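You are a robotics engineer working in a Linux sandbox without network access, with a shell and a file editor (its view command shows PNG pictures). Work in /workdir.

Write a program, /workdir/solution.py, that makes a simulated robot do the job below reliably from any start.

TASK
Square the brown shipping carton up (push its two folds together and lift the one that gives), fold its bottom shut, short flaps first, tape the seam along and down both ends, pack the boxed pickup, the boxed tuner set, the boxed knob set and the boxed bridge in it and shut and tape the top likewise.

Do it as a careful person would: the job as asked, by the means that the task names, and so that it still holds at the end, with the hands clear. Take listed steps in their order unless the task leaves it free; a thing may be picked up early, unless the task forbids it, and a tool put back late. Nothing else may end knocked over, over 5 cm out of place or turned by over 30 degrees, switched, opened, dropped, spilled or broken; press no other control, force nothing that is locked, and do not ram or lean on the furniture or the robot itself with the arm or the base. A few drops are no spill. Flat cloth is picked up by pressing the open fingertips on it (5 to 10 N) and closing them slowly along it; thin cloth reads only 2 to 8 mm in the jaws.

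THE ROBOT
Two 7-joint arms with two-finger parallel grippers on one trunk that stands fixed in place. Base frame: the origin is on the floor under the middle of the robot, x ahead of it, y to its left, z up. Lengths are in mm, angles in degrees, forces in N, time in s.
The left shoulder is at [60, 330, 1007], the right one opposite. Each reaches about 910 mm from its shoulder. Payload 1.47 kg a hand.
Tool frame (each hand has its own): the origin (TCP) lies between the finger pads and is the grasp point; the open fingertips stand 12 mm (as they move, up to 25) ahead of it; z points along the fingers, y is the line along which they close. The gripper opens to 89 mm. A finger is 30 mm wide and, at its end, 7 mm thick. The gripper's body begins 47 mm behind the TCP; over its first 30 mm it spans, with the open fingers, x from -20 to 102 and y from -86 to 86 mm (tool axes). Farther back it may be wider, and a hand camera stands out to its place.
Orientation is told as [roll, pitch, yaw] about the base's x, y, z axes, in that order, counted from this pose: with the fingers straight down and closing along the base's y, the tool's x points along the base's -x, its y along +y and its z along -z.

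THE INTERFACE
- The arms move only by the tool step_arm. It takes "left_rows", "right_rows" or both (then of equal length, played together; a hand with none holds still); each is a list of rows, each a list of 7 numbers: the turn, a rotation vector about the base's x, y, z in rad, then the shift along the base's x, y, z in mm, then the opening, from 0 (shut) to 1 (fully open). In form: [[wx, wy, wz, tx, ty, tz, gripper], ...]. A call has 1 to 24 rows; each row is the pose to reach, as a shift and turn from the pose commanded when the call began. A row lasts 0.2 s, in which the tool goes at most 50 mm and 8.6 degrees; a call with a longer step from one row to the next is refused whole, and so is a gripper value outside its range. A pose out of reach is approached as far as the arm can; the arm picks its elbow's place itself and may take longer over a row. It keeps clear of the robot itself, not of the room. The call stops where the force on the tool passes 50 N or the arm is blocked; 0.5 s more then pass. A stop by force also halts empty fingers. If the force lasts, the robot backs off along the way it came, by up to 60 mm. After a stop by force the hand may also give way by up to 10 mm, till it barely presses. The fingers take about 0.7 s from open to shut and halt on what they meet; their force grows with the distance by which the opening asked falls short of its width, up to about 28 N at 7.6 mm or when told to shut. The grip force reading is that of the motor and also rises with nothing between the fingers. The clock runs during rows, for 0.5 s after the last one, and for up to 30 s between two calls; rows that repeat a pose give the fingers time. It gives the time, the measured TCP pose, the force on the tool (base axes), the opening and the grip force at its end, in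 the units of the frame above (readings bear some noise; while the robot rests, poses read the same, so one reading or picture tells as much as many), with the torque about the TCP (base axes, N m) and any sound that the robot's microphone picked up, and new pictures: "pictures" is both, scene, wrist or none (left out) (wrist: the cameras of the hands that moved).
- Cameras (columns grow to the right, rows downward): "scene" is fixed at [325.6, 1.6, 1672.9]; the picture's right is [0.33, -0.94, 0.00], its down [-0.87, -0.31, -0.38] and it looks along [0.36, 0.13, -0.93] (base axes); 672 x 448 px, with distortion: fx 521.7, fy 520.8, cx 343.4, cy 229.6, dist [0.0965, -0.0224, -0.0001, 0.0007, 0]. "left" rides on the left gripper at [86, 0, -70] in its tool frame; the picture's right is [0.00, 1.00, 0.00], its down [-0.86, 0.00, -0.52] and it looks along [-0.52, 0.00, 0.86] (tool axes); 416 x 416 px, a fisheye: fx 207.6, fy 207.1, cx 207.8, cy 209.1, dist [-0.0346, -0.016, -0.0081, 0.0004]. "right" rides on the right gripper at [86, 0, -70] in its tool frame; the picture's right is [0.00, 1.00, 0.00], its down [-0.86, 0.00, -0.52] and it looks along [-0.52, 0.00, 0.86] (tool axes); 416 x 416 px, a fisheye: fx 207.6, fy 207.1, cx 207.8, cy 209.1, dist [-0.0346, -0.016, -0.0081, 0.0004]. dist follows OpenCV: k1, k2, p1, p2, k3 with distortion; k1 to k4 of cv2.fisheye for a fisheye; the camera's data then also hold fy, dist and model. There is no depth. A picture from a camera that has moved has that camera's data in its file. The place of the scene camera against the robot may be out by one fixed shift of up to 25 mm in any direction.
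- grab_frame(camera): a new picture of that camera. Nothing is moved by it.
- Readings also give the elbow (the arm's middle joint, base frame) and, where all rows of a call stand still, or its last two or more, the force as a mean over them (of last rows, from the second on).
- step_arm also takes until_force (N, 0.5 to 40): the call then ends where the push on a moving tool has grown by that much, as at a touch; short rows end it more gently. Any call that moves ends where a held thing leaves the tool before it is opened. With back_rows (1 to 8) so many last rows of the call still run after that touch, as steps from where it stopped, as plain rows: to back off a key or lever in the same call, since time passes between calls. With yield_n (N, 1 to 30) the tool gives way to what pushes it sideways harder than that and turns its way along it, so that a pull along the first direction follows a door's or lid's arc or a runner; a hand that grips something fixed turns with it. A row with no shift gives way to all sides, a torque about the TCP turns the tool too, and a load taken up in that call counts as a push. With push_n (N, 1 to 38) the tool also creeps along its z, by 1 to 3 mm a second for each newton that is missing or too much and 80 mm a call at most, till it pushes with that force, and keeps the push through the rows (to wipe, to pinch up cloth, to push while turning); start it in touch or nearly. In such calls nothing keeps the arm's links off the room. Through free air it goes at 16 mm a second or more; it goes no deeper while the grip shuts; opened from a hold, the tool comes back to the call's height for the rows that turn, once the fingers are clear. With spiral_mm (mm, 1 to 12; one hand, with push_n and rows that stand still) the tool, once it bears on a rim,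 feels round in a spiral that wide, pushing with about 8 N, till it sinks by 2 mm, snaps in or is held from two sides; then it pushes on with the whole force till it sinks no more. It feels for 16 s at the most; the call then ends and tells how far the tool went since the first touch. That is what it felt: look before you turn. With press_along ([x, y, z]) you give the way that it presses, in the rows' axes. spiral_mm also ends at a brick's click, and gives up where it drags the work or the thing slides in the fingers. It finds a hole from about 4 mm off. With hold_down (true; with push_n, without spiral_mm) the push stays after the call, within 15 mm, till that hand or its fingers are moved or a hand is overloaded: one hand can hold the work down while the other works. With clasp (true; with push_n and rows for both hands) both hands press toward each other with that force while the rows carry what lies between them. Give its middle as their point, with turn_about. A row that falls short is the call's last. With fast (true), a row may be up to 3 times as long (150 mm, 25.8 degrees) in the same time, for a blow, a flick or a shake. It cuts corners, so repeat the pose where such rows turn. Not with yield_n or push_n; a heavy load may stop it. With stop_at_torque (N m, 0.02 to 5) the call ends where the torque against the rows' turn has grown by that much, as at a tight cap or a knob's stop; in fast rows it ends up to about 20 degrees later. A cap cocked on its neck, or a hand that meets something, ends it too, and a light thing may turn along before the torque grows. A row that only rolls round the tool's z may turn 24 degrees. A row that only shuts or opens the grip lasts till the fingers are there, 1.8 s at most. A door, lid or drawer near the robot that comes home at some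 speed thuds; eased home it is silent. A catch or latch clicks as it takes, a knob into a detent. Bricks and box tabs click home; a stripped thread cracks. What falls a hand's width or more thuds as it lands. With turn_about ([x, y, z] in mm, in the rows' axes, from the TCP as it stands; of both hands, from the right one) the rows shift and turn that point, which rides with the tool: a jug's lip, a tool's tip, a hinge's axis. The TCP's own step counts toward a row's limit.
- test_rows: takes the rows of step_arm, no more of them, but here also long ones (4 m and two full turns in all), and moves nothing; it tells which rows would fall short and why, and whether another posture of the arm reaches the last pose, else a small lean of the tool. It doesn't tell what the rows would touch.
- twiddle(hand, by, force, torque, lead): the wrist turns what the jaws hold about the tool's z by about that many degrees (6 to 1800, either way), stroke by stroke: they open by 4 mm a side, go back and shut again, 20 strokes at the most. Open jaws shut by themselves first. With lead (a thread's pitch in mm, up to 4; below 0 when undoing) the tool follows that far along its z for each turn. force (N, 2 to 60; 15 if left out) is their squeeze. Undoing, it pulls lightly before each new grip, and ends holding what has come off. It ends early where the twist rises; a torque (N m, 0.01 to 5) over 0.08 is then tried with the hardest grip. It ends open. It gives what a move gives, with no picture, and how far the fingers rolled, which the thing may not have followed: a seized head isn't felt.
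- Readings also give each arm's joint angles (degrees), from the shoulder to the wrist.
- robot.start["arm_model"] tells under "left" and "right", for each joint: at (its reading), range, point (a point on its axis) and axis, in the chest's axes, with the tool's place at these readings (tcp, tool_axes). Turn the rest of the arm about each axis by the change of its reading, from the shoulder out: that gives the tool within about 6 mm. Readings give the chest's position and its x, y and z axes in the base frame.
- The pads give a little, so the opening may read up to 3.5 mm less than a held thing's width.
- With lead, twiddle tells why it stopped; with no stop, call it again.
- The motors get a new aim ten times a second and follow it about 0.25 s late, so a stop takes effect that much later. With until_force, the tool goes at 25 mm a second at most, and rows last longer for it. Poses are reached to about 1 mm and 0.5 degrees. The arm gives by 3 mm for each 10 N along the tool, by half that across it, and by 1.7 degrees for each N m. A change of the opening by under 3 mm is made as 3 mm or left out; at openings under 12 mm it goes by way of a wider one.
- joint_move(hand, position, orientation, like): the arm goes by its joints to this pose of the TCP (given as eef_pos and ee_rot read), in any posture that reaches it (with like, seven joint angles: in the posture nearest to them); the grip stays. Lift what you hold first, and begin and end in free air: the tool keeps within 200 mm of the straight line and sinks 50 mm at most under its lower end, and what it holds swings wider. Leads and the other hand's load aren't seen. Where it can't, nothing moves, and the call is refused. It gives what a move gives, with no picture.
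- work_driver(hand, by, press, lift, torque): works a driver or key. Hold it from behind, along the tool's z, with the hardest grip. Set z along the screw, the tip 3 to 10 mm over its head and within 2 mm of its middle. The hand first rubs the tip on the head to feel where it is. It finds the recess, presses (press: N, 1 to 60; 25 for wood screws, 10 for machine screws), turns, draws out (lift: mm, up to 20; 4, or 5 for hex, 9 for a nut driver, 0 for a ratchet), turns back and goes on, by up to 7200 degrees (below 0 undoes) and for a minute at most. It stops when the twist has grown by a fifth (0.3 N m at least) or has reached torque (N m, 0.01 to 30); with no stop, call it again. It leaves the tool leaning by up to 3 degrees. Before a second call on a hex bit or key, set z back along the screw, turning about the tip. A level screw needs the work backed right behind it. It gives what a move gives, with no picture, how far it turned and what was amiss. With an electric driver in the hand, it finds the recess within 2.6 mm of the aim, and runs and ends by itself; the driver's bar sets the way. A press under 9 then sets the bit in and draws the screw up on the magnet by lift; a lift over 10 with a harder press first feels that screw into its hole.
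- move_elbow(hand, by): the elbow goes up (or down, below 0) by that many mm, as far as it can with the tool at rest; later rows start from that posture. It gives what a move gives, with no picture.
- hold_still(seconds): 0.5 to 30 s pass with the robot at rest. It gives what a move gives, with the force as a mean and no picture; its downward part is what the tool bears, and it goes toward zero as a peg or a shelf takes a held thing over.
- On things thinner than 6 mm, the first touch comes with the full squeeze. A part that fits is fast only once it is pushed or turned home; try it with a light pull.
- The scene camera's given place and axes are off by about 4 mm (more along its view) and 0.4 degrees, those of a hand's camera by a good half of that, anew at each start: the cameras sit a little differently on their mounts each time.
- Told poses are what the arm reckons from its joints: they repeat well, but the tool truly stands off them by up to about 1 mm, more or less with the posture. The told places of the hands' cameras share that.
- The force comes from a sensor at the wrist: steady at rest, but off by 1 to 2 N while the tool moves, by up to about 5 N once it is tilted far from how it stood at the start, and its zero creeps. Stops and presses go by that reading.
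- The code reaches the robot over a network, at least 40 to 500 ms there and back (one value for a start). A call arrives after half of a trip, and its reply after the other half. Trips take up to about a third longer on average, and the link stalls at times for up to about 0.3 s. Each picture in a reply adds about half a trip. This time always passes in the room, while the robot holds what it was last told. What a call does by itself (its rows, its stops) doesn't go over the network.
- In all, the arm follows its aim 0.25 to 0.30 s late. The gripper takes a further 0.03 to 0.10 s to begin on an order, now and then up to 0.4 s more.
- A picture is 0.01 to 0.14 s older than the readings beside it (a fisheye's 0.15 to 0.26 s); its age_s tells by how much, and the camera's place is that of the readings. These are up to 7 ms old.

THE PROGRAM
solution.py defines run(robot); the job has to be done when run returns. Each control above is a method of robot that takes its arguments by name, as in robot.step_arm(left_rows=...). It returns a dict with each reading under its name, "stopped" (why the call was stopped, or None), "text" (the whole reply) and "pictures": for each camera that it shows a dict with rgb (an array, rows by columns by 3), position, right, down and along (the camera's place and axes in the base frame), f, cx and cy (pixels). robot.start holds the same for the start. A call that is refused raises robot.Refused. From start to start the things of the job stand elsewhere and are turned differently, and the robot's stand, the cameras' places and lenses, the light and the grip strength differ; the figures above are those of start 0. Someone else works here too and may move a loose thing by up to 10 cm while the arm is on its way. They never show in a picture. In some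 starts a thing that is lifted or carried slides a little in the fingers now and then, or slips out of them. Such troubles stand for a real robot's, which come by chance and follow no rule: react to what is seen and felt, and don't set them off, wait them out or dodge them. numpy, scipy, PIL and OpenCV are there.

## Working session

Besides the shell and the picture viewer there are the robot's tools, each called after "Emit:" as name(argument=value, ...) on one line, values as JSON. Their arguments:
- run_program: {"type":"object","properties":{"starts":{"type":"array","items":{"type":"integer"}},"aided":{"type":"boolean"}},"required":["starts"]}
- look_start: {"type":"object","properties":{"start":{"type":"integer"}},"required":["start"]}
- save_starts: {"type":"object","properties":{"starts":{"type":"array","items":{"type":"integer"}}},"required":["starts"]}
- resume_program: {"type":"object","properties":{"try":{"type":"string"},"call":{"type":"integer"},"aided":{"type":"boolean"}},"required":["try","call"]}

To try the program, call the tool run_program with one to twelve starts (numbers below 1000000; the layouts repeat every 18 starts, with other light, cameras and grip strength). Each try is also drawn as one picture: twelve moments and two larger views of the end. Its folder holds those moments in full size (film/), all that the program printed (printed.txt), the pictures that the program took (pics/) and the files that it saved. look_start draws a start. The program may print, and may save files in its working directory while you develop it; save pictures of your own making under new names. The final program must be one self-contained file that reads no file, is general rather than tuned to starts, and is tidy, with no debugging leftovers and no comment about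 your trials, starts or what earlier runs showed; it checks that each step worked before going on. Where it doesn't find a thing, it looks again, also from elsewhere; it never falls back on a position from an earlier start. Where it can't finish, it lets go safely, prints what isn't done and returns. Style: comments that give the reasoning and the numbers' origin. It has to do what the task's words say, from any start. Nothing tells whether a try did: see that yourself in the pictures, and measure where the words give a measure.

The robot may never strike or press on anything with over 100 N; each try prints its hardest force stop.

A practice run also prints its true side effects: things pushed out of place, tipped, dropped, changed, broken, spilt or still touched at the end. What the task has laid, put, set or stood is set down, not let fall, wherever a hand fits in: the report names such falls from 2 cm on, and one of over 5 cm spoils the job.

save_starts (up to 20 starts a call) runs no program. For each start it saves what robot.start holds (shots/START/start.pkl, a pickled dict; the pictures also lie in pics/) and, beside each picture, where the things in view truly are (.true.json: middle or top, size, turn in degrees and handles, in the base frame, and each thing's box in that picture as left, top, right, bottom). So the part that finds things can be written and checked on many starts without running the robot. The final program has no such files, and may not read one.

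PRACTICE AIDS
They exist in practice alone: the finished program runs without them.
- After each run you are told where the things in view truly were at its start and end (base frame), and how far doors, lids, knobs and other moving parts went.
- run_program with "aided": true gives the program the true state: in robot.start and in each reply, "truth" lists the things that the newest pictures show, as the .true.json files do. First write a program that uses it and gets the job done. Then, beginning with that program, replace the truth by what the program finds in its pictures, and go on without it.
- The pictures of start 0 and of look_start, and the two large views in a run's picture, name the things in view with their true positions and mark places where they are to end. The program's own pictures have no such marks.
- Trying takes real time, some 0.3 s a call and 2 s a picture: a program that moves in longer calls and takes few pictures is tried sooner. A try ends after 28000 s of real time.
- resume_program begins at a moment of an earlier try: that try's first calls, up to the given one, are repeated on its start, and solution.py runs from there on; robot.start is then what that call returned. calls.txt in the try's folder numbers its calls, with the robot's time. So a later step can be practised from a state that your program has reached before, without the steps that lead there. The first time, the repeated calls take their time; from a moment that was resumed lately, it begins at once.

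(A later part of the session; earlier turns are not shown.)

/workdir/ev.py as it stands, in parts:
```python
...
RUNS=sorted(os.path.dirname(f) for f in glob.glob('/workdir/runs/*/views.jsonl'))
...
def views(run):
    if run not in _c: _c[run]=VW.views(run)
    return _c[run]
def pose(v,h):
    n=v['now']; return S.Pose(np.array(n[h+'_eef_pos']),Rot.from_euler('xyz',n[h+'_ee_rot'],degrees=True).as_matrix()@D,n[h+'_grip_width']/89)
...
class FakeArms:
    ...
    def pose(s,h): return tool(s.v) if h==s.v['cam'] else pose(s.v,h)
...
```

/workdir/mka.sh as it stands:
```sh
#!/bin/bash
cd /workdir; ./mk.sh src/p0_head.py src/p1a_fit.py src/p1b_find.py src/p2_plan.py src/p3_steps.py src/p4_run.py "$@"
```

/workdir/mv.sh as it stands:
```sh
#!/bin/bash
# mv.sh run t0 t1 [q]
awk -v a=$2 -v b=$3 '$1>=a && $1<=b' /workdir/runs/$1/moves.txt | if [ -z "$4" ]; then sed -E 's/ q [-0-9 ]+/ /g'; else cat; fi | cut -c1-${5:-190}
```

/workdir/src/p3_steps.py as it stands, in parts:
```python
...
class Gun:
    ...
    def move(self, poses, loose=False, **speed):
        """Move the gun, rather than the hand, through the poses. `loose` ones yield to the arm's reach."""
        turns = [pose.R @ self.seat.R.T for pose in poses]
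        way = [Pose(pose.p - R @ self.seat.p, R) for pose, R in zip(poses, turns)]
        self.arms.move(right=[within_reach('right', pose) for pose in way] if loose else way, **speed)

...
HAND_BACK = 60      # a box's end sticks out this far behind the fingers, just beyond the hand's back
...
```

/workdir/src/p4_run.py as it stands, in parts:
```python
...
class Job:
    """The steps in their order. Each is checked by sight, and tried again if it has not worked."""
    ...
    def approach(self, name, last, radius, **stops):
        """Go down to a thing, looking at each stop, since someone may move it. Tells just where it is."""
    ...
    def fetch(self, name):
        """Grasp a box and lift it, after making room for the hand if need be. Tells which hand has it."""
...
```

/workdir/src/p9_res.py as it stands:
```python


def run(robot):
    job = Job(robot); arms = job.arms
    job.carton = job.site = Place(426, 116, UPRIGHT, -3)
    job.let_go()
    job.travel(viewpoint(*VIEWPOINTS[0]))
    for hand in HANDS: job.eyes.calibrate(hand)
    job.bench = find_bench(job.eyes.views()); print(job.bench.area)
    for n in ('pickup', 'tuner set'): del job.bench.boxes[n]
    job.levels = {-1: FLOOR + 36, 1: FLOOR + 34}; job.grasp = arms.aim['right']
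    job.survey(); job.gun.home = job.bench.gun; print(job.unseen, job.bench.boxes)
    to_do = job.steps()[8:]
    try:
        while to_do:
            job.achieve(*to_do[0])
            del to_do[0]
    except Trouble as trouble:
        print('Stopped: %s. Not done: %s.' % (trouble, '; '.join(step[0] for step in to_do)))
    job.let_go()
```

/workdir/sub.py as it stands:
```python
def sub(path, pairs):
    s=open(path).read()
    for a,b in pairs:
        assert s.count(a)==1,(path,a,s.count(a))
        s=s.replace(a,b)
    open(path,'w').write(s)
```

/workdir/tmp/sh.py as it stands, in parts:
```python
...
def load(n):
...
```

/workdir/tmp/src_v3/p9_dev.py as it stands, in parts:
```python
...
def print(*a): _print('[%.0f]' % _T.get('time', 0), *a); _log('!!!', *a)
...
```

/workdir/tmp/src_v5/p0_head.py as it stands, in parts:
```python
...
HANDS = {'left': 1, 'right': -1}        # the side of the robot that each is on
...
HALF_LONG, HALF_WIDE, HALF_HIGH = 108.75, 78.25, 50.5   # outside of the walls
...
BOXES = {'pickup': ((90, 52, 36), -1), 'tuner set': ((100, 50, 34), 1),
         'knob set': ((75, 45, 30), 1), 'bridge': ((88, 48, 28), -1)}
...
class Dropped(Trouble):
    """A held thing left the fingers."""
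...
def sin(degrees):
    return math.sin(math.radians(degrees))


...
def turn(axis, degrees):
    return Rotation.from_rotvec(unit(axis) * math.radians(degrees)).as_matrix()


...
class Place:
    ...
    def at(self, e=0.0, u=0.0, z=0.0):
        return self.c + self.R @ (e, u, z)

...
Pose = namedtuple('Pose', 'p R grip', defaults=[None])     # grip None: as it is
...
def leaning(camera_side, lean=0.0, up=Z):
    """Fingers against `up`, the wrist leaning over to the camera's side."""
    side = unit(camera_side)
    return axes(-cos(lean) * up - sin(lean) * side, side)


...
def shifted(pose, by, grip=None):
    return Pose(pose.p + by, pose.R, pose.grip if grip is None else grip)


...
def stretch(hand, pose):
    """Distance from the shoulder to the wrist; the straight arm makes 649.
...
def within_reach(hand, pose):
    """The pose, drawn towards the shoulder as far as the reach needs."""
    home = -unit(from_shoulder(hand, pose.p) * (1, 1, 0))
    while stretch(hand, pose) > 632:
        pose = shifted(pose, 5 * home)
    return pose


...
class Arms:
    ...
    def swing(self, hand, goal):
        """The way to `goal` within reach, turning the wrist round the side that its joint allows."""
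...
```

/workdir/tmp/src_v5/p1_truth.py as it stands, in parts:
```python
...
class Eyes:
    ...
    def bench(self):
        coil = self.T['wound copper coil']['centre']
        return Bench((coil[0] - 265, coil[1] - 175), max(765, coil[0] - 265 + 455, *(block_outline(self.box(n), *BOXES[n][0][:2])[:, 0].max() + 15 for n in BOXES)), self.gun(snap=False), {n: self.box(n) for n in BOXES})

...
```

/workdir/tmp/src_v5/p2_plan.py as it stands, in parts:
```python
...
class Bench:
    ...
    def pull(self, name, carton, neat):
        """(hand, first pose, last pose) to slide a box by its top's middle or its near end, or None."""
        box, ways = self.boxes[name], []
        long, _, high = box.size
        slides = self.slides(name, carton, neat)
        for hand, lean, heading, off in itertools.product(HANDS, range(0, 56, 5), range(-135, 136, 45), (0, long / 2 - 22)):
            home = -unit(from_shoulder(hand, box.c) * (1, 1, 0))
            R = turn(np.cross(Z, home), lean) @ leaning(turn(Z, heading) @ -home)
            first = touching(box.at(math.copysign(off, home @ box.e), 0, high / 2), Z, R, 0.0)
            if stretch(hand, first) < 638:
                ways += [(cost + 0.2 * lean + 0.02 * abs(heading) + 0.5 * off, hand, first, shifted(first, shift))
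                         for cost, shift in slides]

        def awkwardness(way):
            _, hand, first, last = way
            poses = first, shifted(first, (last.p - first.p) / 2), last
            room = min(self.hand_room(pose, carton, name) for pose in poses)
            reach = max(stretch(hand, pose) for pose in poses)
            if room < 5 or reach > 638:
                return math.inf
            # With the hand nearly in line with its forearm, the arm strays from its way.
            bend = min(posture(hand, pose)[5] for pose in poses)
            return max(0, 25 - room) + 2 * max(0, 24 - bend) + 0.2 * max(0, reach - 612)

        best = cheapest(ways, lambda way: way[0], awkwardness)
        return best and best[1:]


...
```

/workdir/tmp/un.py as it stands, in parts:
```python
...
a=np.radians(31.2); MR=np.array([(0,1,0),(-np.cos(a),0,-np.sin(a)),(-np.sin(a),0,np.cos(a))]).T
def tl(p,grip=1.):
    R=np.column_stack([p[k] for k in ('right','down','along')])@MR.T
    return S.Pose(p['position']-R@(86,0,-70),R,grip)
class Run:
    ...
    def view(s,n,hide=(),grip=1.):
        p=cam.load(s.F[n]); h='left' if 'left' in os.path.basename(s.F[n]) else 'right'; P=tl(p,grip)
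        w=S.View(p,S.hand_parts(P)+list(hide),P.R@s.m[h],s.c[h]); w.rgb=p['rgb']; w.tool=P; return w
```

Emit:
resume_program(try="088_start543", call=204, aided=true)

```text
start 543: the program ran to its end; ended at 766 s after 195 calls; force stops 0; side effects: none; picture: runs/089_start543/film.png
truly, at the start (base frame, mm): boxed pickup middle [625.0, 247.0, 758.0], turned -153.0 degrees; brown shipping carton inside top [365.0, 166.0, 818.0], turned -102.0 degrees; boxed tuner set middle [688.0, 113.0, 757.0], turned 88.0 degrees; boxed knob set middle [555.0, -66.0, 755.0], turned 111.0 degrees; boxed bridge middle [694.0, -188.0, 754.0], turned -118.0 degrees; brown shipping carton back top flap middle [466.0, -7.0, 751.0], turned to 0.0 degrees (shut 90.0, open 0.0); red tape gun middle [396.0, -257.0, 769.0], turned -4.0 degrees; brown shipping carton back wall middle [379.0, 11.0, 751.0], turned to 178.0 degrees (shut 90.0, open 0.0); brown shipping carton left wall middle [415.0, 187.0, 748.0], turned to 2.0 degrees (shut 90.0, open 0.0); brown shipping carton left bottom flap middle [332.0, 204.0, 748.0], turned to 0.0 degrees (shut 90.0, open 0.0); brown shipping carton front bottom flap middle [322.0, 175.0, 742.0], turned to 0.0 degrees (shut 90.0, open 0.0); brown shipping carton left top flap middle [498.0, 170.0, 748.0], turned to 0.0 degrees (shut 90.0, open 0.0); brown shipping carton front top flap middle [496.0, 139.0, 742.0], turned to 0.0 degrees (shut 90.0, open 0.0); brown shipping carton back bottom flap middle [292.0, 29.0, 751.0], turned to 0.0 degrees (shut 90.0, open 0.0); wound copper coil middle [505.0, 450.0, 746.0], turned -90.0 degrees; flat ceramic magnet middle [555.0, 450.0, 743.0], turned -90.0 degrees
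truly, at the end (base frame, mm): brown shipping carton middle [426.0, 194.0, 792.0], turned -1.0 degrees; brown shipping carton right top flap middle [496.0, 115.0, 839.0], turned to 90.0 degrees (shut 90.0, open 0.0); brown shipping carton back top flap middle [429.0, 78.0, 843.0], turned to 90.2 degrees (shut 90.0, open 0.0); brown shipping carton right wall middle [534.0, 115.0, 792.0], turned to 88.2 degrees (shut 90.0, open 0.0); brown shipping carton left top flap middle [358.0, 119.0, 839.0], turned to 90.0 degrees (shut 90.0, open 0.0); brown shipping carton left wall middle [320.0, 119.0, 792.0], turned to 88.2 degrees (shut 90.0, open 0.0); brown shipping carton front top flap middle [425.0, 156.0, 843.0], turned to 90.3 degrees (shut 90.0, open 0.0); brown shipping carton back wall middle [428.0, 40.0, 792.0], turned to 91.8 degrees (shut 90.0, open 0.0); carton leaflet middle [853.0, 94.0, 873.0], turned -90.0 degrees; red tape gun middle [396.0, -258.0, 769.0], turned -4.0 degrees; steel pole piece middle [711.0, 402.0, 756.0], turned -90.0 degrees
truly, parts that move: brown shipping carton back top flap turns from 90 (shut) to 0 (open) degrees: 0 at the start, -1.2 to 90.3 on the way, 90.2 at the end; brown shipping carton back wall turns from 90 (shut) to 0 (open) degrees: 178 at the start, 45 to 178 on the way, 91.8 at the end; brown shipping carton left wall turns from 90 (shut) to 0 (open) degrees: 2 at the start, 2 to 135 on the way, 88.2 at the end; brown shipping carton left bottom flap turns from 90 (shut) to 0 (open) degrees: 0 at the start, 0 to 123.8 on the way, 89.7 at the end; brown shipping carton front bottom flap turns from 90 (shut) to 0 (open) degrees: 0 at the start, 0 to 90.3 on the way, 90 at the end; brown shipping carton left top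 flap turns from 90 (shut) to 0 (open) degrees: 0 at the start, 0 to 109.4 on the way, 90 at the end; brown shipping carton front top flap turns from 90 (shut) to 0 (open) degrees: 0 at the start, -0.5 to 90.3 on the way, 90.3 at the end; brown shipping carton back bottom flap turns from 90 (shut) to 0 (open) degrees: 0 at the start, -0.1 to 90.3 on the way, 90 at the end
[397] ((np.float64(212.0), np.float64(-410.0)), (np.float64(793.0), np.float64(430.0)))
[411] [] {'knob set': (497, -13) turned -129, 'bridge': (694, -189) turned -118}
[422] Trying to pack the knob set: the knob set is no longer where it was.
[455] Trying to pack the knob set: the knob set is no longer where it was.
[487] Trying to pack the knob set: the knob set is no longer where it was.
```

```bash
cd /workdir && cat runs/089_start543/dev.txt | cut -c1-200 | head -70; ./mv.sh 089_start543 410 560 | cut -c1-170
```

```text
!!! ((np.float64(212.0), np.float64(-410.0)), (np.float64(793.0), np.float64(430.0)))
401 survey.spot gun  (352, -273) turned -4 [0.69] err -0.6 -1.6 -0.1 t0.5
401 survey.spot box knob set None [0.64, 0.64, 0.64] true (497, -9) turned -127 t1.6
401 survey.spot box bridge (694, -189) turned -118 [0.68, 0.67, 0.56] err +0.5 +0.4 -0.3 t1.8
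401 survey.spot box knob set None [0.64, 0.64, 0.64] true (497, -9) turned -127 t1.5
411 survey.spot box knob set (497, -13) turned -129 [0.73, 0.66, 0.65] err +3.4 +2.1 -1.7 t1.6
!!! [] {'knob set': (497, -13) turned -129, 'bridge': (694, -189) turned -118}
== pack the knob set 411.0
422 _ach.pack.fetch.approach.spot box knob set None [0.49, 0.45, 0.43] true (497, -9) turned -127 t1.0
!!! Trying to pack the knob set: the knob set is no longer where it was.
434 _ach.survey.spot gun  (352, -273) turned -4 [0.68, 0.67] err -0.6 -1.6 -0.1 t0.5
434 _ach.survey.spot box knob set None [0.64, 0.63, 0.63] true (497, -9) turned -127 t1.4
434 _ach.survey.spot box bridge (695, -189) turned -118 [0.68, 0.68, 0.68] err +0.5 +1.0 -0.3 t1.9
434 _ach.survey.spot box knob set None [0.64, 0.63, 0.63] true (497, -9) turned -127 t1.4
444 _ach.survey.spot box knob set (497, -14) turned -129 [0.69, 0.65, 0.65] err +4.0 +2.7 -1.7 t1.6
455 _ach.pack.fetch.approach.spot box knob set None [0.46, 0.42, 0.4] true (497, -9) turned -127 t1.0
!!! Trying to pack the knob set: the knob set is no longer where it was.
466 _ach.survey.spot gun  (353, -273) turned -4 [0.69, 0.69] err -0.2 -1.6 -0.1 t0.5
466 _ach.survey.spot box knob set None [0.64, 0.64, 0.63] true (497, -9) turned -127 t1.4
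466 _ach.survey.spot box bridge (695, -189) turned -119 [0.69, 0.69, 0.68] err +0.2 +1.0 -0.7 t1.9
466 _ach.survey.spot box knob set None [0.64, 0.64, 0.63] true (497, -9) turned -127 t1.4
476 _ach.survey.spot box knob set (497, -14) turned -129 [0.7, 0.65, 0.64] err +3.7 +2.7 -1.7 t1.6
487 _ach.pack.fetch.approach.spot box knob set None [0.48, 0.46, 0.43] true (497, -9) turned -127 t1.0
!!! Trying to pack the knob set: the knob set is no longer where it was.
498 _ach.survey.spot gun  (353, -272) turned -4 [0.69, 0.69] err -0.2 -1.2 -0.1 t0.5
498 _ach.survey.spot box knob set None [0.64, 0.63, 0.63] true (497, -9) turned -127 t1.4
498 _ach.survey.spot box bridge (695, -189) turned -119 [0.68, 0.68, 0.68] err +0.5 +1.0 -1.2 t2.0
498 _ach.survey.spot box knob set None [0.64, 0.63, 0.63] true (497, -9) turned -127 t1.4
507 _ach.survey.spot box knob set (497, -15) turned -127 [0.69, 0.66, 0.66] err +4.7 +3.0 -0.3 t1.6
515 _ach.pack.fetch.approach.spot box knob set (496, -10) turned -128 [0.74, 0.74, 0.74] err +2.0 -0.3 -0.8 t1.1
517 _ach.pack.fetch.approach.spot box knob set (496, -10) turned -127 [0.76, 0.76, 0.76] err +1.7 +0.1 -0.3 t1.1
535 _ach.pack.stow.see carton  ((424, 117) turned 0, [0, 0]) [0.43] err +1.1 +0.6 +1.3 z792 tilt90 backB=90 frontB=90 leftB=90 leftW=88 rightB=90 t0.5
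552 _ach.packed.see carton  ((424, 116) turned -0, [0, 0]) [0.42] err +0.9 -0.6 +0.9 z792 tilt90 backB=90 frontB=90 leftB=90 leftW=88 rightB=90 t0.7
   packed knob set [0.71, 0.62] ('+1.9 +0.4 -0.6', 796.0, 0)
== pack the bridge 552.3
565 _ach.pack.fetch.approach.spot box bridge (694, -189) turned -119 [0.72, 0.72, 0.72] err +0.9 +0.3 -0.7 t0.5
568 _ach.pack.fetch.approach.spot box bridge (694, -189) turned -118 [0.78, 0.78, 0.78] err +0.3 +0.6 -0.3 t0.5
580 _ach.pack.stow.see carton  ((424, 116) turned 0, [0, 0]) [0.41] err +1.7 -0.1 +1.4 z792 tilt90 backB=90 frontB=90 leftB=90 leftW=88 rightB=90 t0.5
597 _ach.packed.see carton  ((424, 117) turned 0, [0, 0]) [0.42] err +1.6 +0.6 +1.1 z792 tilt90 backB=90 frontB=90 leftB=90 leftW=88 rightB=90 t0.7
   packed bridge [0.78, 0.6] ('+1.8 +1.3 -0.9', 797.0, 0)
== fold the short top flaps 596.8
602 _ach.fold_short.look.see carton  ((424, 117) turned -0, [0, 0]) [0.37, 0.33] err +1.4 +0.1 +0.9 z792 tilt90 backB=90 frontB=90 leftB=90 leftW=88 rightB=90 t1.2
635 _ach.creased.look.see carton  ((424, 118) turned -1, [60, 0]) [0.37, 0.33, 0.25] err +0.6 +0.1 +0.2 z792 tilt90 backB=90 frontB=90 leftB=90 leftT=57 leftW=88 rightB=90 rightT=58 t1.7
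635 _ach.creased.bends flap_angle far 60   t0.0
635 _ach.creased.bends flap_angle near 58   t0.0
== fold the long top flaps 635.0
657 _ach.creased.look.see carton  ((426, 116) turned -1, [88, 48]) [0.39, 0.32, 0.3] err +1.9 -1.9 +0.3 z792 tilt90 backB=90 backT=51 frontB=90 frontT=43 leftB=90 leftT=88 leftW=88 rightB=90 rightT=88
657 _ach.creased.bends flap_angle left 44   t0.0
657 _ach.creased.bends flap_angle right 54   t0.0
== tape the top 657.1
660 _ach.tape.look.see carton  ((425, 116) turned -1, [88, 48]) [0.41, 0.3, 0.3] err +1.4 -1.6 +0.4 z792 tilt90 backB=90 backT=51 frontB=90 frontT=43 leftB=90 leftT=88 leftW=88 rightB=90 rightT=88 t1.
668 _ach.tape.see carton  ((426, 119) turned -1, [90, 90]) [0.36] err +2.6 +1.1 -0.1 z792 tilt90 backB=90 backT=90 frontB=90 frontT=90 leftB=90 leftT=90 leftW=88 rightB=90 rightT=90 t0.5
675 _ach.tape.fetch_gun.approach.spot gun  (353, -270) turned -4 [0.76, 0.76] err -0.1 +0.6 -0.1 t0.4
677 _ach.tape.fetch_gun.approach.spot gun  (353, -271) turned -4 [0.77, 0.77] err -0.1 +0.3 -0.1 t0.4
689   seat [-0.3 -0.5  4.9] [0.69] true [-0.1  0.   4.7] 0.3 y-18.0 roller err [-0.3 -0.5  3.5]
694   seat [-0.  -0.8  6.5] [0.72] true [-0.3  0.   5.1] 0.2 y-16.8 roller err [ 0.3 -0.8  0.3]
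696   seat [-0.1 -1.   6.7] [0.74] true [-0.3 -0.   5.5] 0.3 y-17.6 roller err [ 0.2 -1.  -0.8]
708   seat [ 0.4 -1.5  6.7] [0.77] true [0.3 0.  4.9] -0.1 y-18.0 roller err [ 0.  -1.5  1.6]
744   seat [4.2 0.2 4.9] [0.72] true [4.7 0.  4.2] 3.7 y-16.9 roller err [-0.6  0.2  2.2]
752 _ach.tape.return_gun.spot gun  (353, -272) turned -4 [0.77, 0.77] err +0.5 +0.4 +0.3 t0.3
759 _ach.taped.look.see carton  ((427, 118) turned -1, [90, 90]) [0.33, 0.29] err +2.6 +0.9 +0.4 z792 tilt90 backB=90 backT=90 frontB=90 frontT=90 leftB=90 leftT=90 leftW=88 rightB=90 rightT=90 t1.0
759 _ach.taped tape_shows  True   t0.0
763 _ach.taped tape_shows  True   t0.0
763 _ach.taped tape_shows  True   t0.0
== put the gun back 763.0
416.8 park:2115 |l 378 348 1023 F -0.2 -0.5 -0.4 w89/0 
421.1 fetch:2131 |r 480 -25 1000 F 1.1 1.7 0.6 w0/19 
422.4 approach:1939 |r 480 -25 890 F 0.7 2.3 0.7 w0/19 
425.1 let_go:1841 |r 463 -37 904 F 0.7 2.2 0.7 w0/19 
426.4 rise:1852 |r 464 -37 958 F 0.9 2.5 0.5 w0/19 
431.1 go:1858 |l 520 200 1060 F -0.4 -0.3 -0.3 w89/0 |r 520 -200 1060 F 0.8 1.4 0.4 w89/0 
441.8 go:1858 |l 600 150 1061 F -0.7 -0.4 -0.5 w89/0 |r 600 -150 1060 F 0.5 1.7 0.1 w89/0 
449.4 park:2115 |l 379 348 1023 F -0.2 -0.6 -0.4 w89/0 
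453.9 fetch:2131 |r 481 -27 1000 F 1.0 2.0 1.0 w0/22 
455.4 approach:1939 |r 481 -26 890 F 0.7 2.1 1.2 w0/23 
458.1 let_go:1841 |r 464 -39 904 F 0.6 2.3 0.8 w0/23 
459.4 rise:1852 |r 464 -38 959 F 0.9 2.2 1.4 w0/22 
464.9 go:1858 |l 520 200 1059 F -0.2 0.0 -1.0 w89/0 |r 520 -200 1060 F 0.5 1.8 0.0 w89/0 
473.9 go:1858 |l 599 150 1060 F -0.8 -0.2 -0.8 w89/0 |r 600 -150 1060 F 0.4 1.9 0.4 w89/0 
481.1 park:2115 |l 378 348 1022 F 0.0 0.1 -0.8 w89/0 
485.4 fetch:2131 |r 481 -26 1000 F 1.0 2.2 1.1 w0/20 
487.0 approach:1939 |r 481 -26 890 F 1.1 2.3 1.1 w0/21 
489.9 let_go:1841 |r 464 -38 904 F 1.0 2.2 0.8 w0/20 
491.3 rise:1852 |r 464 -38 958 F 0.9 2.1 0.7 w0/21 
496.9 go:1858 |l 520 199 1060 F -0.2 -0.6 -0.6 w89/0 |r 520 -201 1060 F 0.3 1.6 -0.2 w89/0 
505.6 go:1858 |l 599 150 1060 F -1.2 0.0 -0.6 w89/0 |r 601 -150 1060 F 1.0 1.6 0.0 w89/0 
511.7 park:2115 |l 377 348 1023 F -0.2 -0.3 -0.5 w89/0 
513.6 fetch:2131 |r 484 -33 1001 F 0.5 1.7 0.2 w65/0 
515.0 approach:1939 |r 484 -33 891 F 0.5 2.0 0.9 w65/0 
517.4 approach:1939 |r 484 -33 811 F 0.4 1.7 0.3 w65/0 
519.7 fetch:2137 |r 483 -29 806 F 0.3 1.8 0.1 w65/0 
521.6 grasp_box:1687 |r 483 -28 778 F 0.3 1.6 0.1 w65/0 
523.2 grasp_box:1689 |r 483 -29 778 F 0.3 1.3 0.2 w44/16 
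525.9 grasp_box:1695 |r 483 -29 1000 F 0.3 1.4 -0.5 w44/16 
531.4 stow:2152 |r 468 57 1000 F 0.2 2.1 -0.4 w44/16 
535.3 stow:2152 |r 457 114 999 F 0.1 1.4 -0.4 w44/16 
537.4 set_box:1738 |r 455 117 969 F 0.1 2.1 0.0 w44/16 
543.4 set_box:1739 |r 455 117 835 F 0.1 1.4 -0.5 w44/16 
544.5 set_box:1740 |r 465 117 832 F 0.2 1.9 -0.5 w44/16 
546.2 set_box:1741 |r 465 117 820 F -0.2 1.9 0.9 w44/16 stopped in row 5 (right hand): the force on the tool changed by as much as 
547.2 set_box:1747 |r 465 117 819 F 0.0 2.0 0.3 w48/0 
548.5 set_box:1748 |r 465 117 843 F 0.2 1.8 -0.1 w48/0 
549.8 set_box:1750 |r 465 117 844 F 0.1 1.8 0.0 w26/0 
552.3 set_box:1754 |r 454 117 1000 F -0.1 1.4 0.1 w26/0 
559.1 fetch:2131 |r 578 -53 999 F -0.2 1.9 0.0 w68/0 
```

```bash
cd /workdir && cat > tmp/t142.py <<'E'
import sys; sys.path.insert(0,'/workdir/tmp')
from ev import *
import un, cam
r=un.Run('089_start543')
ims=[]
for n,f in r.F.items():
    P=un.tl(cam.load(f))
    if 'right' in f and 800<P.p[2]<900 and abs(P.p[0]-481)<10:
        print(n,P.p.round(),P.R.round(2))
        v=r.view(n,grip=0. if len(ims)<3 else .73); im=v.rgb.copy(); im[v.hidden]//=2; ims.append(im)
Image.fromarray(np.hstack(ims[:1]+ims[3:5])).resize((416*3*4//3,416*4//3)).save('tmp/a.png')
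E
./py tmp/t142.py
```

```text
261 [480. -25. 889.] [[ 0.46  0.59  0.66]
 [ 0.34 -0.81  0.48]
 [ 0.82 -0.   -0.57]]
278 [481. -26. 890.] [[ 0.47  0.59  0.66]
 [ 0.33 -0.81  0.48]
 [ 0.82 -0.01 -0.57]]
293 [481. -26. 889.] [[ 0.47  0.59  0.66]
 [ 0.33 -0.81  0.48]
 [ 0.82 -0.01 -0.57]]
308 [483. -32. 889.] [[-0.61 -0.79 -0.  ]
 [-0.79  0.61 -0.  ]
 [ 0.   -0.   -1.  ]]
310 [484. -32. 810.] [[-0.61 -0.79 -0.  ]
 [-0.79  0.61 -0.  ]
 [ 0.   -0.   -1.  ]]
```

View /workdir/tmp/a.png

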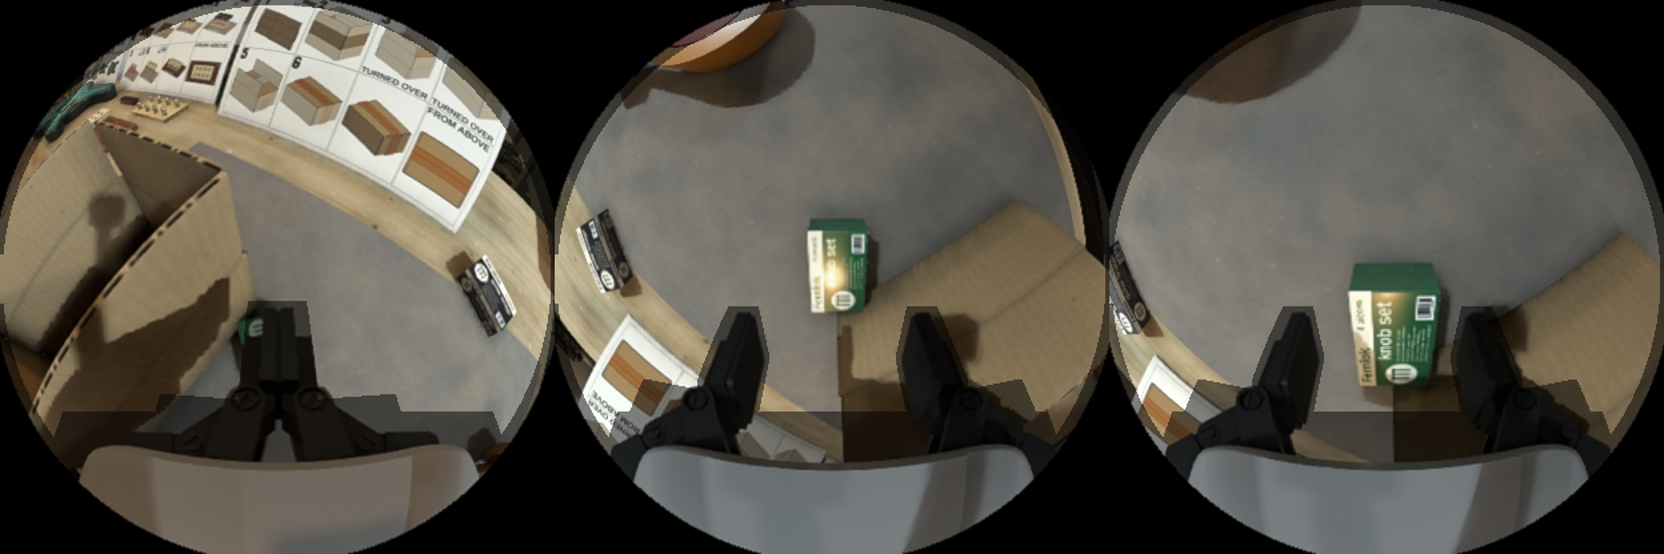

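```bash
cd /workdir && cat > tmp/t143.py <<'E'
import sys; sys.path.insert(0,'/workdir/tmp')
from ev import *
import json
rows=[]
for run in RUNS:
    if not os.path.exists(run+'/dev.txt') or int(os.path.basename(run)[:3])<62: continue
    L=[l for l in open(run+'/dev.txt') if 'fetch.approach.spot box' in l]
    V=[json.loads(l) for l in open(run+'/views.jsonl') if '.fetch.approach' in l[:90]]
    if len(L)!=len(V): continue
    for l,v in zip(L,V):
        P=pose(v,v['cam'])
        if P.grip<0.1:
            sc=float(re.search(r'\[([\d.]+)',l).group(1)); lean=np.degrees(np.arccos(-P.R[2,2]))
            rows.append((round(lean/5)*5,P.p[2]>850,round(P.R[2,0]/max(np.sin(np.radians(lean)),1e-3),1),sc,'None' in l))
from collections import defaultdict
D=defaultdict(list)
for lean,hi,up,sc,no in rows: D[lean,hi].append((sc,up,no))
for k in sorted(D): 
    s=np.array(D[k]); print(k,len(s),'min %.2f med %.2f'%(s[:,0].min(),np.median(s[:,0])),'none',int(s[:,2].sum()),'cam up',np.unique(s[:,1]))
E
./py tmp/t143.py; cat dry.py | head -70; cat tmp/dryall.sh
```

```text
(0, np.False_) 6 min 0.69 med 0.72 none 0 cam up [-1.  -0.7 -0.6 -0. ]
(0, np.True_) 6 min 0.68 med 0.73 none 0 cam up [-0.8 -0.7  0. ]
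(5, np.False_) 5 min 0.66 med 0.72 none 0 cam up [0.7 1. ]
(5, np.True_) 5 min 0.72 med 0.77 none 0 cam up [0.7 1. ]
(10, np.False_) 25 min 0.60 med 0.75 none 0 cam up [0.  0.7 1. ]
(10, np.True_) 25 min 0.68 med 0.77 none 0 cam up [0.  0.7 1. ]
(15, np.False_) 97 min 0.55 med 0.75 none 0 cam up [-0.   0.7  1. ]
(15, np.True_) 97 min 0.68 med 0.78 none 0 cam up [-0.   0.7  1. ]
(20, np.False_) 17 min 0.66 med 0.74 none 0 cam up [0.7 1. ]
(20, np.True_) 17 min 0.71 med 0.78 none 0 cam up [0.7 1. ]
(25, np.False_) 22 min 0.36 med 0.77 none 1 cam up [0.7 1. ]
(25, np.True_) 22 min 0.64 med 0.79 none 0 cam up [0.7 1. ]
(30, np.False_) 1 min 0.79 med 0.79 none 0 cam up [1.]
(30, np.True_) 1 min 0.78 med 0.78 none 0 cam up [1.]
(35, np.False_) 6 min 0.77 med 0.79 none 0 cam up [0.7 1. ]
(35, np.True_) 6 min 0.65 med 0.77 none 0 cam up [0.7 1. ]
(45, np.False_) 5 min 0.66 med 0.73 none 0 cam up [-0.   0.7]
(45, np.True_) 5 min 0.75 med 0.76 none 0 cam up [-0.   0.7]
(55, np.False_) 1 min 0.78 med 0.78 none 0 cam up [0.7]
(55, np.True_) 4 min 0.46 med 0.48 none 3 cam up [0.7 1. ]
"""kinematic dry run of the sources with nominal eyes"""
import sys, types, numpy as np, math, os, json, glob
import ik, lay, arms_gap
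from scipy.spatial.transform import Rotation as Rot
S=types.ModuleType('S'); SRC=''.join(open('src/'+f+'.py').read() for f in 'p0_head p1a_fit p1b_find p2_plan p3_steps p4_run'.split())
open('tmp/drysrc.py','w').write(SRC); exec(compile(SRC,'tmp/drysrc.py','exec'),S.__dict__)
GAP=15; H=('left','right'); D=np.diag([-1.,1,-1]); CN='brown shipping carton'
def track(h,q,p,R):
    for k in range(12):
        p0,R0,P,W,J=ik.jac(h,q); e=np.r_[(p-p0)/1000,ik.rv(R@R0.T)]
        if np.abs(e).max()<2e-4: break
        dq=J.T@np.linalg.solve(J@J.T+1e-4*np.eye(6),e); dq*=min(1,.06/np.abs(dq).max()); q=np.clip(q+dq,np.maximum(ik.LO,[-9,-9,-9,.4,-9,-9,-9]),ik.HI)
    return q
class Fake:
    class Refused(Exception): pass
    def __init__(s):
        s.q={'left':np.radians([73.8,-21.9,-61.1,114.5,-19.6,77.2,-160.9]),'right':np.radians([46.2,-15.1,-8.1,115.7,-2.1,79.2,-141.1])}
        s.cmd={h:ik.fk(h,s.q[h])[:2] for h in H}; s.g={h:1 for h in H}; s.t=0; s.start=s.o(); s.worst={}; s.calls=0
    def o(s):
        o=dict(time=s.t,stopped=None,text='heard: rip snap',heard='rip snap')
        for h in H:
            p,R=s.cmd[h]
            o.update({h+'_eef_pos':p,h+'_ee_rot':Rot.from_matrix(R@D).as_euler('xyz',degrees=True),h+'_ft_force':[0,0,0],h+'_grip_width':max(22,89*s.g[h]+3*(38<89*s.g[h]<47)),h+'_grip_force':20,h+'_joint angles':np.degrees(s.q[h])})
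        return o
    def where(s):
        f=sys._getframe(2)
        while f.f_code.co_name in ('move','both','grip','through','_restore','_send','_call','<lambda>','approach'): f=f.f_back
        return f'{f.f_code.co_name}:{f.f_lineno}'
    def step_arm(s,until_force=None,**kw):
        w=s.where(); s.calls+=1; c0=dict(s.cmd); n=len(next(iter(kw.values())))
        for i in range(n):
            for h in H:
                if h+'_rows' not in kw: continue
                r=kw[h+'_rows'][i]; p,R=c0[h][0]+r[3:6],Rot.from_rotvec(r[:3]).as_matrix()@c0[h][1]
                assert np.linalg.norm(p-s.cmd[h][0])<=50 and np.degrees(np.linalg.norm(ik.rv(R@s.cmd[h][1].T)))<8.6 and 0<=r[6]<=1,(w,r)
                st=S.stretch(h,S.Pose(p,R))
                if st>636: s.worst[(w,h[0],'stretch')]=max(s.worst.get((w,h[0],'stretch'),(0,)),(round(st),))
                q=track(h,s.q[h],p,R); err=np.linalg.norm(ik.fk(h,q)[0]-p); jump=np.degrees(np.abs(q-s.q[h]).max())
                Q=np.degrees(q); m=np.minimum(Q-np.degrees(ik.LO),np.degrees(ik.HI)-Q); m[3]=min(m[3],Q[3]-25)
                if m.min()<6 or err>1 or jump>36:
                    k=(w,h[0]); v=(round(m.min()),f'j{m.argmin()+1}',round(err),round(jump),Q.round().astype(int).tolist())
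                    if k not in s.worst or v<s.worst[k]: s.worst[k]=v
                if Q[5]<10: k=(w.split(':')[0],h[0],'bend'); s.worst[k]=min(s.worst.get(k,(99,)),(round(Q[5]),round(Q[2]),round(Q[4])))
                if os.environ.get('V','~') in w: print(w,h[0],p.round(),Q.round(),round(st),round(err))
                s.q[h]=q; s.cmd[h]=p,R; s.g[h]=r[6]
            if i%2==0:
                P=[S.hand_outline(S.Pose(*s.cmd[h],s.g[h])) for h in H]; d=np.linalg.norm(P[0][:,None]-P[1],axis=2).min()
                if d<16: s.worst[(w,'hands')]=min(s.worst.get((w,'hands'),(99,)),(round(d),))
                g=arms_gap.gap(s.q['left'],s.q['right'])
                if g[0]<GAP: s.worst[(w,'arms')]=min(s.worst.get((w,'arms'),(99,)),g)
                b=s.job and s.job.bench
                if b and b.gun and w.split(':')[0] in('quarter_turn','turn_over','slide_carton','square_up','fold_short_flaps','fold','crease','look','hold_shut','square','slide_flat','park','taped'):
                    for h,pts in zip(H,P):
                        G={'gun':S.Place(*b.gun.at(78,26),0).gap(pts,50,50,29),'gun2':b.gun.gap(pts,150,14,20),'table':pts[18:,2].min()-740}
                        for nm,pl in b.boxes.items(): G[nm]=pl.gap(pts,*pl.size/2)
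                        for nm,g in G.items():
                            if g<8: s.worst[(w,h[0],nm)]=min(s.worst.get((w,h[0],nm),(99,)),(round(g),))
        s.t+=.5+.2*n; o=s.o()
        if w.startswith('square_up'): o['left_ft_force']=[0,40,0]; o['right_ft_force']=[0,-40,0]
        return o
    def move_elbow(s,hand,by):
        q=s.q[hand]; z0=ik.fk(hand,q)[2][3][2]
        for k in range(150):
            p,R,P,W,J=ik.jac(hand,q); n=np.linalg.svd(J)[2][-1]
            g=ik.fk(hand,q+1e-3*n)[2][3][2]-P[3][2]
            if abs(g)<2e-3 or P[3][2]-z0>=by: break
            q=track(hand,q+0.02*np.sign(g)*n,*s.cmd[hand])
        if os.environ.get('E'): print('    elbow',hand,np.degrees(s.q[hand]).round(),np.degrees(q).round())
        s.q[hand]=q; s.t+=2
        return s.o()
#!/bin/bash
cd /workdir; ./py dry.py 0 1 2 3 4 5 6 7 8 > tmp/dryA.txt 2>&1 & ./py dry.py 9 10 11 12 13 14 15 16 17 > tmp/dryB.txt 2>&1; wait
cat tmp/dryA.txt tmp/dryB.txt | grep "####\|bend\|Stopped\|Trying\|Error" | tr '\n' ' ' | sed 's/####/\n/g; s/  */ /g; s/ bend//g; s/fold_short_flaps/fsf/g'; echo
```

```bash
cd /workdir && cat > tmp/e544.py <<'E'
from sub import sub
sub('src/p2_plan.py',[
("""            if stretch(hand, first) < 638:
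                ways +=""","""            # Leaning far with the camera on top, the shut fingers would hide the box on the way down.
            if stretch(hand, first) < 638 and (lean < 40 or heading):
                ways +="""),
])
E
./py tmp/e544.py && ./mka.sh src/p9_dev.py src/p9_res.py
```

```text
built
```

Emit:
resume_program(try="088_start543", call=204, aided=true)

```text
start 543: the program ran to its end; ended at 721 s after 154 calls; force stops 0; side effects: order knobs was dropped, not set down; boxed knob set was let fall 19 cm into its place; picture: runs/090_start543/film.png
truly, at the start (base frame, mm): boxed pickup middle [625.0, 247.0, 758.0], turned -153.0 degrees; brown shipping carton inside top [365.0, 166.0, 818.0], turned -102.0 degrees; boxed tuner set middle [688.0, 113.0, 757.0], turned 88.0 degrees; boxed knob set middle [555.0, -66.0, 755.0], turned 111.0 degrees; boxed bridge middle [694.0, -188.0, 754.0], turned -118.0 degrees; brown shipping carton back top flap middle [466.0, -7.0, 751.0], turned to 0.0 degrees (shut 90.0, open 0.0); red tape gun middle [396.0, -257.0, 769.0], turned -4.0 degrees; brown shipping carton back wall middle [379.0, 11.0, 751.0], turned to 178.0 degrees (shut 90.0, open 0.0); brown shipping carton left wall middle [415.0, 187.0, 748.0], turned to 2.0 degrees (shut 90.0, open 0.0); brown shipping carton left bottom flap middle [332.0, 204.0, 748.0], turned to 0.0 degrees (shut 90.0, open 0.0); brown shipping carton front bottom flap middle [322.0, 175.0, 742.0], turned to 0.0 degrees (shut 90.0, open 0.0); brown shipping carton left top flap middle [498.0, 170.0, 748.0], turned to 0.0 degrees (shut 90.0, open 0.0); brown shipping carton front top flap middle [496.0, 139.0, 742.0], turned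 to 0.0 degrees (shut 90.0, open 0.0); brown shipping carton back bottom flap middle [292.0, 29.0, 751.0], turned to 0.0 degrees (shut 90.0, open 0.0); wound copper coil middle [505.0, 450.0, 746.0], turned -90.0 degrees; flat ceramic magnet middle [555.0, 450.0, 743.0], turned -90.0 degrees
truly, at the end (base frame, mm): brown shipping carton middle [424.0, 193.0, 792.0], turned -1.0 degrees; boxed pickup middle [370.0, 112.0, 765.0], turned -166.0 degrees; brown shipping carton inside top [423.0, 116.0, 748.0], turned -1.0 degrees; boxed tuner set middle [479.0, 116.0, 764.0], turned 1.0 degrees; boxed knob set middle [482.0, 76.0, 786.0], turned 90.0 degrees; boxed bridge middle [694.0, -188.0, 754.0], turned -118.0 degrees; brown shipping carton left top flap middle [318.0, 118.0, 877.0], turned to 0.0 degrees (shut 90.0, open 0.0); brown shipping carton front top flap middle [424.0, 193.0, 881.0], turned to -0.5 degrees (shut 90.0, open 0.0); brown shipping carton left wall middle [318.0, 118.0, 792.0], turned to 88.2 degrees (shut 90.0, open 0.0); brown shipping carton back top flap middle [426.0, 39.0, 881.0], turned to -1.1 degrees (shut 90.0, open 0.0); brown shipping carton right top flap middle [531.0, 115.0, 877.0], turned to 1.0 degrees (shut 90.0, open 0.0); red tape gun middle [396.0, -257.0, 769.0], turned -4.0 degrees; brown shipping carton left bottom flap middle [356.0, 118.0, 746.0], turned to 89.9 degrees (shut 90.0, open 0.0); brown shipping carton back wall middle [426.0, 39.0, 792.0], turned to 91.8 degrees (shut 90.0, open 0.0); brown shipping carton front bottom flap middle [423.0, 155.0, 742.0], turned to 90.2 degrees (shut 90.0, open 0.0); brown shipping carton back bottom flap middle [427.0, 78.0, 742.0], turned to 90.2 degrees (shut 90.0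, open 0.0)
truly, parts that move: brown shipping carton back top flap turns from 90 (shut) to 0 (open) degrees: 0 at the start, -1.1 to 0 on the way, -1.1 at the end; brown shipping carton back wall turns from 90 (shut) to 0 (open) degrees: 178 at the start, 91.8 to 178 on the way, 91.8 at the end; brown shipping carton left wall turns from 90 (shut) to 0 (open) degrees: 2 at the start, 2 to 88.2 on the way, 88.2 at the end; brown shipping carton left bottom flap turns from 90 (shut) to 0 (open) degrees: 0 at the start, 0 to 89.9 on the way, 89.9 at the end; brown shipping carton front bottom flap turns from 90 (shut) to 0 (open) degrees: 0 at the start, 0 to 90.2 on the way, 90.2 at the end; brown shipping carton left top flap turns from 90 (shut) to 0 (open) degrees: 0 at the start, 0 to 0 on the way, 0 at the end; brown shipping carton front top flap turns from 90 (shut) to 0 (open) degrees: 0 at the start, -0.5 to 0 on the way, -0.5 at the end; brown shipping carton back bottom flap turns from 90 (shut) to 0 (open) degrees: 0 at the start, 0 to 90.2 on the way, 90.2 at the end
[401] ((np.float64(212.0), np.float64(-410.0)), (np.float64(790.0), np.float64(430.0)))
[434] ['knob set'] {'knob set': None, 'bridge': (695, -189) turned -119}
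[434] Trying to pack the knob set: not to be seen: knob set.
[472] Trying to pack the knob set: not to be seen: knob set.
[503] Trying to pack the knob set: not to be seen: knob set.
[536] Trying to pack the knob set: not to be seen: knob set.
[574] Trying to pack the knob set: not to be seen: knob set.
[612] Trying to pack the knob set: not to be seen: knob set.
[648] Trying to pack the knob set: not to be seen: knob set.
[684] Trying to pack the knob set: not to be seen: knob set.
[720] Stopped: eight tries to pack the knob set failed. Not done: pack the knob set; pack the bridge; fold the short top flaps; fold the long top flaps; tape the top; put the gun back.
```

```bash
cd /workdir && cat runs/090_start543/dev.txt | cut -c1-200 | head -30; ./mv.sh 090_start543 410 480 | cut -c1-150
```

```text
!!! ((np.float64(212.0), np.float64(-410.0)), (np.float64(790.0), np.float64(430.0)))
405 survey.spot gun  (352, -272) turned -4 [0.69] err -1.0 -1.2 -0.1 t0.4
405 survey.spot box knob set None [0.44, 0.41, 0.34] true (482, 76) turned 90 t1.3
405 survey.spot box bridge (695, -189) turned -119 [0.68, 0.67, 0.55] err +0.6 +1.6 -1.2 t1.7
405 survey.spot box knob set None [0.44, 0.41, 0.34] true (482, 76) turned 90 t1.2
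414 survey.spot box knob set None [0.43, 0.43, 0.42] true (482, 76) turned 90 t1.3
414 survey.spot box knob set None [0.43, 0.43, 0.41] true (482, 76) turned 90 t1.5
421 survey.spot box knob set None [0.49, 0.45, 0.43] true (482, 76) turned 90 t1.2
421 survey.spot box knob set None [0.44, 0.44, 0.41] true (482, 76) turned 90 t2.3
427 survey.spot box knob set None [0.46, 0.45, 0.35] true (482, 76) turned 90 t1.1
427 survey.spot box knob set None [0.44, 0.44, 0.34] true (482, 76) turned 90 t2.2
434 survey.spot box knob set None [0.44, 0.44, 0.35] true (482, 76) turned 90 t1.1
434 survey.spot box knob set None [0.43, 0.43, 0.4] true (482, 76) turned 90 t3.3
!!! ['knob set'] {'knob set': None, 'bridge': (695, -189) turned -119}
== pack the knob set 434.3
!!! Trying to pack the knob set: not to be seen: knob set.
442 _ach.survey.spot gun  (352, -272) turned -5 [0.71, 0.7] err -1.0 -1.3 -0.6 t0.5
442 _ach.survey.spot box knob set None [0.44, 0.43, 0.41] true (482, 76) turned 90 t1.3
442 _ach.survey.spot box bridge (695, -189) turned -119 [0.68, 0.68, 0.67] err +0.3 +1.2 -0.7 t1.8
442 _ach.survey.spot box knob set None [0.44, 0.43, 0.41] true (482, 76) turned 90 t1.3
450 _ach.survey.spot box knob set None [0.43, 0.43, 0.42] true (482, 76) turned 90 t1.6
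450 _ach.survey.spot box knob set None [0.43, 0.43, 0.43] true (482, 76) turned 90 t1.9
458 _ach.survey.spot box knob set None [0.48, 0.38, 0.38] true (482, 76) turned 90 t1.3
458 _ach.survey.spot box knob set None [0.43, 0.43, 0.38] true (482, 76) turned 90 t2.3
464 _ach.survey.spot box knob set None [0.48, 0.47, 0.35] true (482, 76) turned 90 t1.2
464 _ach.survey.spot box knob set None [0.44, 0.44, 0.42] true (482, 76) turned 90 t2.3
472 _ach.survey.spot box knob set None [0.47, 0.45, 0.42] true (482, 76) turned 90 t1.3
472 _ach.survey.spot box knob set None [0.44, 0.44, 0.41] true (482, 76) turned 90 t3.1
!!! Trying to pack the knob set: not to be seen: knob set.
479 _ach.survey.spot gun  (352, -273) turned -4 [0.68, 0.68] err -1.0 -2.1 +0.1 t0.5
412.1 go:1859 |l 600 150 1060 F -0.8 0.0 -0.8 w89/0 |r 600 -150 1060 F 0.8 1.7 0.5 w89/0 
419.9 go:1859 |l 560 420 1060 F -0.9 -0.7 -0.3 w89/0 |r 560 -420 1059 F 0.6 1.6 0.4 w89/0 
427.4 go:1859 |l 429 300 1060 F -0.5 -0.4 -0.8 w89/0 |r 430 -299 1060 F 0.3 1.3 0.0 w89/0 
432.8 go:1859 |l 320 200 1060 F -0.1 -0.2 -0.1 w89/0 |r 319 -200 1059 F 0.5 1.4 -0.3 w89/0 
441.9 go:1859 |l 505 241 1060 F -0.1 -0.2 -0.7 w89/0 |r 505 -158 1059 F 0.1 1.1 -0.1 w89/0 
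449.6 go:1859 |l 585 193 1060 F -0.5 -0.1 -0.6 w89/0 |r 584 -107 1059 F 0.6 1.3 0.2 w89/0 
456.0 go:1859 |l 545 463 1060 F -0.8 0.2 -0.2 w89/0 |r 545 -378 1059 F 0.4 1.9 0.3 w89/0 
463.8 go:1859 |l 414 343 1060 F 0.0 -0.4 -1.2 w89/0 |r 415 -258 1059 F 0.2 1.7 0.1 w89/0 
470.1 go:1859 |l 306 243 1061 F -0.6 -0.3 -0.9 w89/0 |r 304 -158 1059 F 0.3 1.6 0.2 w89/0 
479.2 go:1859 |l 486 171 1059 F -0.2 -0.4 -1.3 w89/0 |r 486 -229 1058 F 0.2 1.7 -0.2 w89/0 
```

```bash
cd /workdir && head -4 runs/089_start543/moves.txt | cut -c1-220; echo; head -4 runs/090_start543/moves.txt | cut -c1-220; for r in 088 089 090; do echo $r; sed -n 200,208p runs/${r}_start543/calls.txt | tr '\n' ';'; echo; done; ls runs/090_start543/pics | head -12
```

```text
395.1 go:1858 |l 520 200 1061 F -0.5 -0.6 -0.4 w89/0 q -41 -1 57 102 1 78 105 |r 520 -200 1060 F 0.2 1.4 -0.2 w89/0 q 10 -0 6 102 0 78 106  
399.4 go:1858 |l 520 200 1060 F -0.3 -0.1 -0.6 w89/0 q -41 0 57 101 0 79 106 |r 520 -200 1059 F 0.3 1.6 -0.2 w89/0 q 10 -0 6 102 0 78 106  
409.0 go:1858 |l 600 149 1059 F -0.3 -0.2 -0.9 w89/0 q -38 0 59 110 -13 47 118 |r 600 -150 1060 F 0.9 1.8 -0.2 w89/0 q 12 0 9 109 -12 48 118  
416.8 park:2115 |l 378 348 1023 F -0.2 -0.5 -0.4 w89/0 q -35 -28 14 134 25 84 59  

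397.2 go:1859 |l 520 200 1060 F -0.5 -0.4 -0.5 w89/0 q -42 -1 57 102 1 78 105 |r 512 -148 1047 F 0.6 1.6 -0.3 w89/0 q 10 2 12 102 -0 76 70 thud 
399.1 go:1859 |l 520 200 1060 F -0.5 -0.6 -0.2 w89/0 q -42 -1 57 102 1 78 105 |r 520 -200 1060 F 0.6 1.1 -0.4 w89/0 q 7 -1 8 102 0 78 106  
403.4 go:1859 |l 520 200 1060 F -0.5 -0.3 -0.8 w89/0 q -41 -0 57 102 0 79 106 |r 520 -200 1059 F 0.6 1.4 -0.2 w89/0 q 7 -0 8 102 0 78 105  
412.1 go:1859 |l 600 150 1060 F -0.8 0.0 -0.8 w89/0 q -38 0 59 110 -12 47 118 |r 600 -150 1060 F 0.8 1.7 0.5 w89/0 q 10 0 11 110 -12 48 118  
088
200 378.9 s step_arm;201 380.9 s step_arm;202 382.6 s step_arm;203 386.1 s step_arm;204 390.2 s step_arm;205 395.1 s step_arm;206 397.1 s joint_move;207 397.3 s grab_frame;208 397.6 s grab_frame;
089
200 378.9 s step_arm;201 380.9 s step_arm;202 382.6 s step_arm;203 386.1 s step_arm;204 390.2 s step_arm;205 395.1 s step_arm;206 397.1 s joint_move;207 397.3 s grab_frame;208 397.7 s grab_frame;
090
200 378.9 s step_arm;201 380.9 s step_arm;202 382.6 s step_arm;203 386.1 s step_arm;204 391.6 s step_arm;205 397.2 s step_arm;206 399.1 s step_arm;207 401.1 s joint_move;208 401.3 s grab_frame;
247_left.json
247_left.png
248_right.json
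248_right.png
249_left.json
249_left.png
250_right.json
250_right.png
253_left.json
253_left.png
254_right.json
254_right.png
```

```bash
cd /workdir && cat > src/p9_drop.py <<'E'


# ---- dev only: each box is released once beside a wall of the carton, to practise finding and fetching it there
_stow = Job.stow; _dropped = set()
def _beside(self, hand, box):
    arms, c = self.arms, self.carton
    k = list(BOXES).index(box.name)
    if box.name not in _dropped and k % 2 == int(c.c[0] / 10 + self.bench.front) % 2:
        _dropped.add(box.name)
        side = int(self.bench.front + self.bench.left + k) % 4
        if side == 3 and c.c[0] - HALF_LONG - self.bench.front < 70: side = 0
        e, u = ((20, -HALF_WIDE - 48), (HALF_LONG + 48, 0), (20, HALF_WIDE + 48), (-HALF_LONG - 45, 0))[side]
        x = (c.e if side in (0, 2) else c.u * HANDS[hand])
        p = c.at(e, u) * (1, 1, 0) + 985 * Z + (HAND_BACK - box.size[0] / 2) * x
        arms.move(**{hand: arms.swing(hand, within_reach(hand, Pose(p, leaning(turn(Z, 10) @ x))))})
        arms.holding[hand] = None
        arms.move(**{hand: [shifted(arms.aim[hand], 0, 1.0)] * 6})
        print('dev drop', box.name, 'side', side, 'carton', c)
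        raise Dropped('dev drop of the ' + box.name, p)
    return _stow(self, hand, box)
Job.stow = _beside
E
./mka.sh src/p9_dev.py src/p9_drop.py
```

```text
built
```

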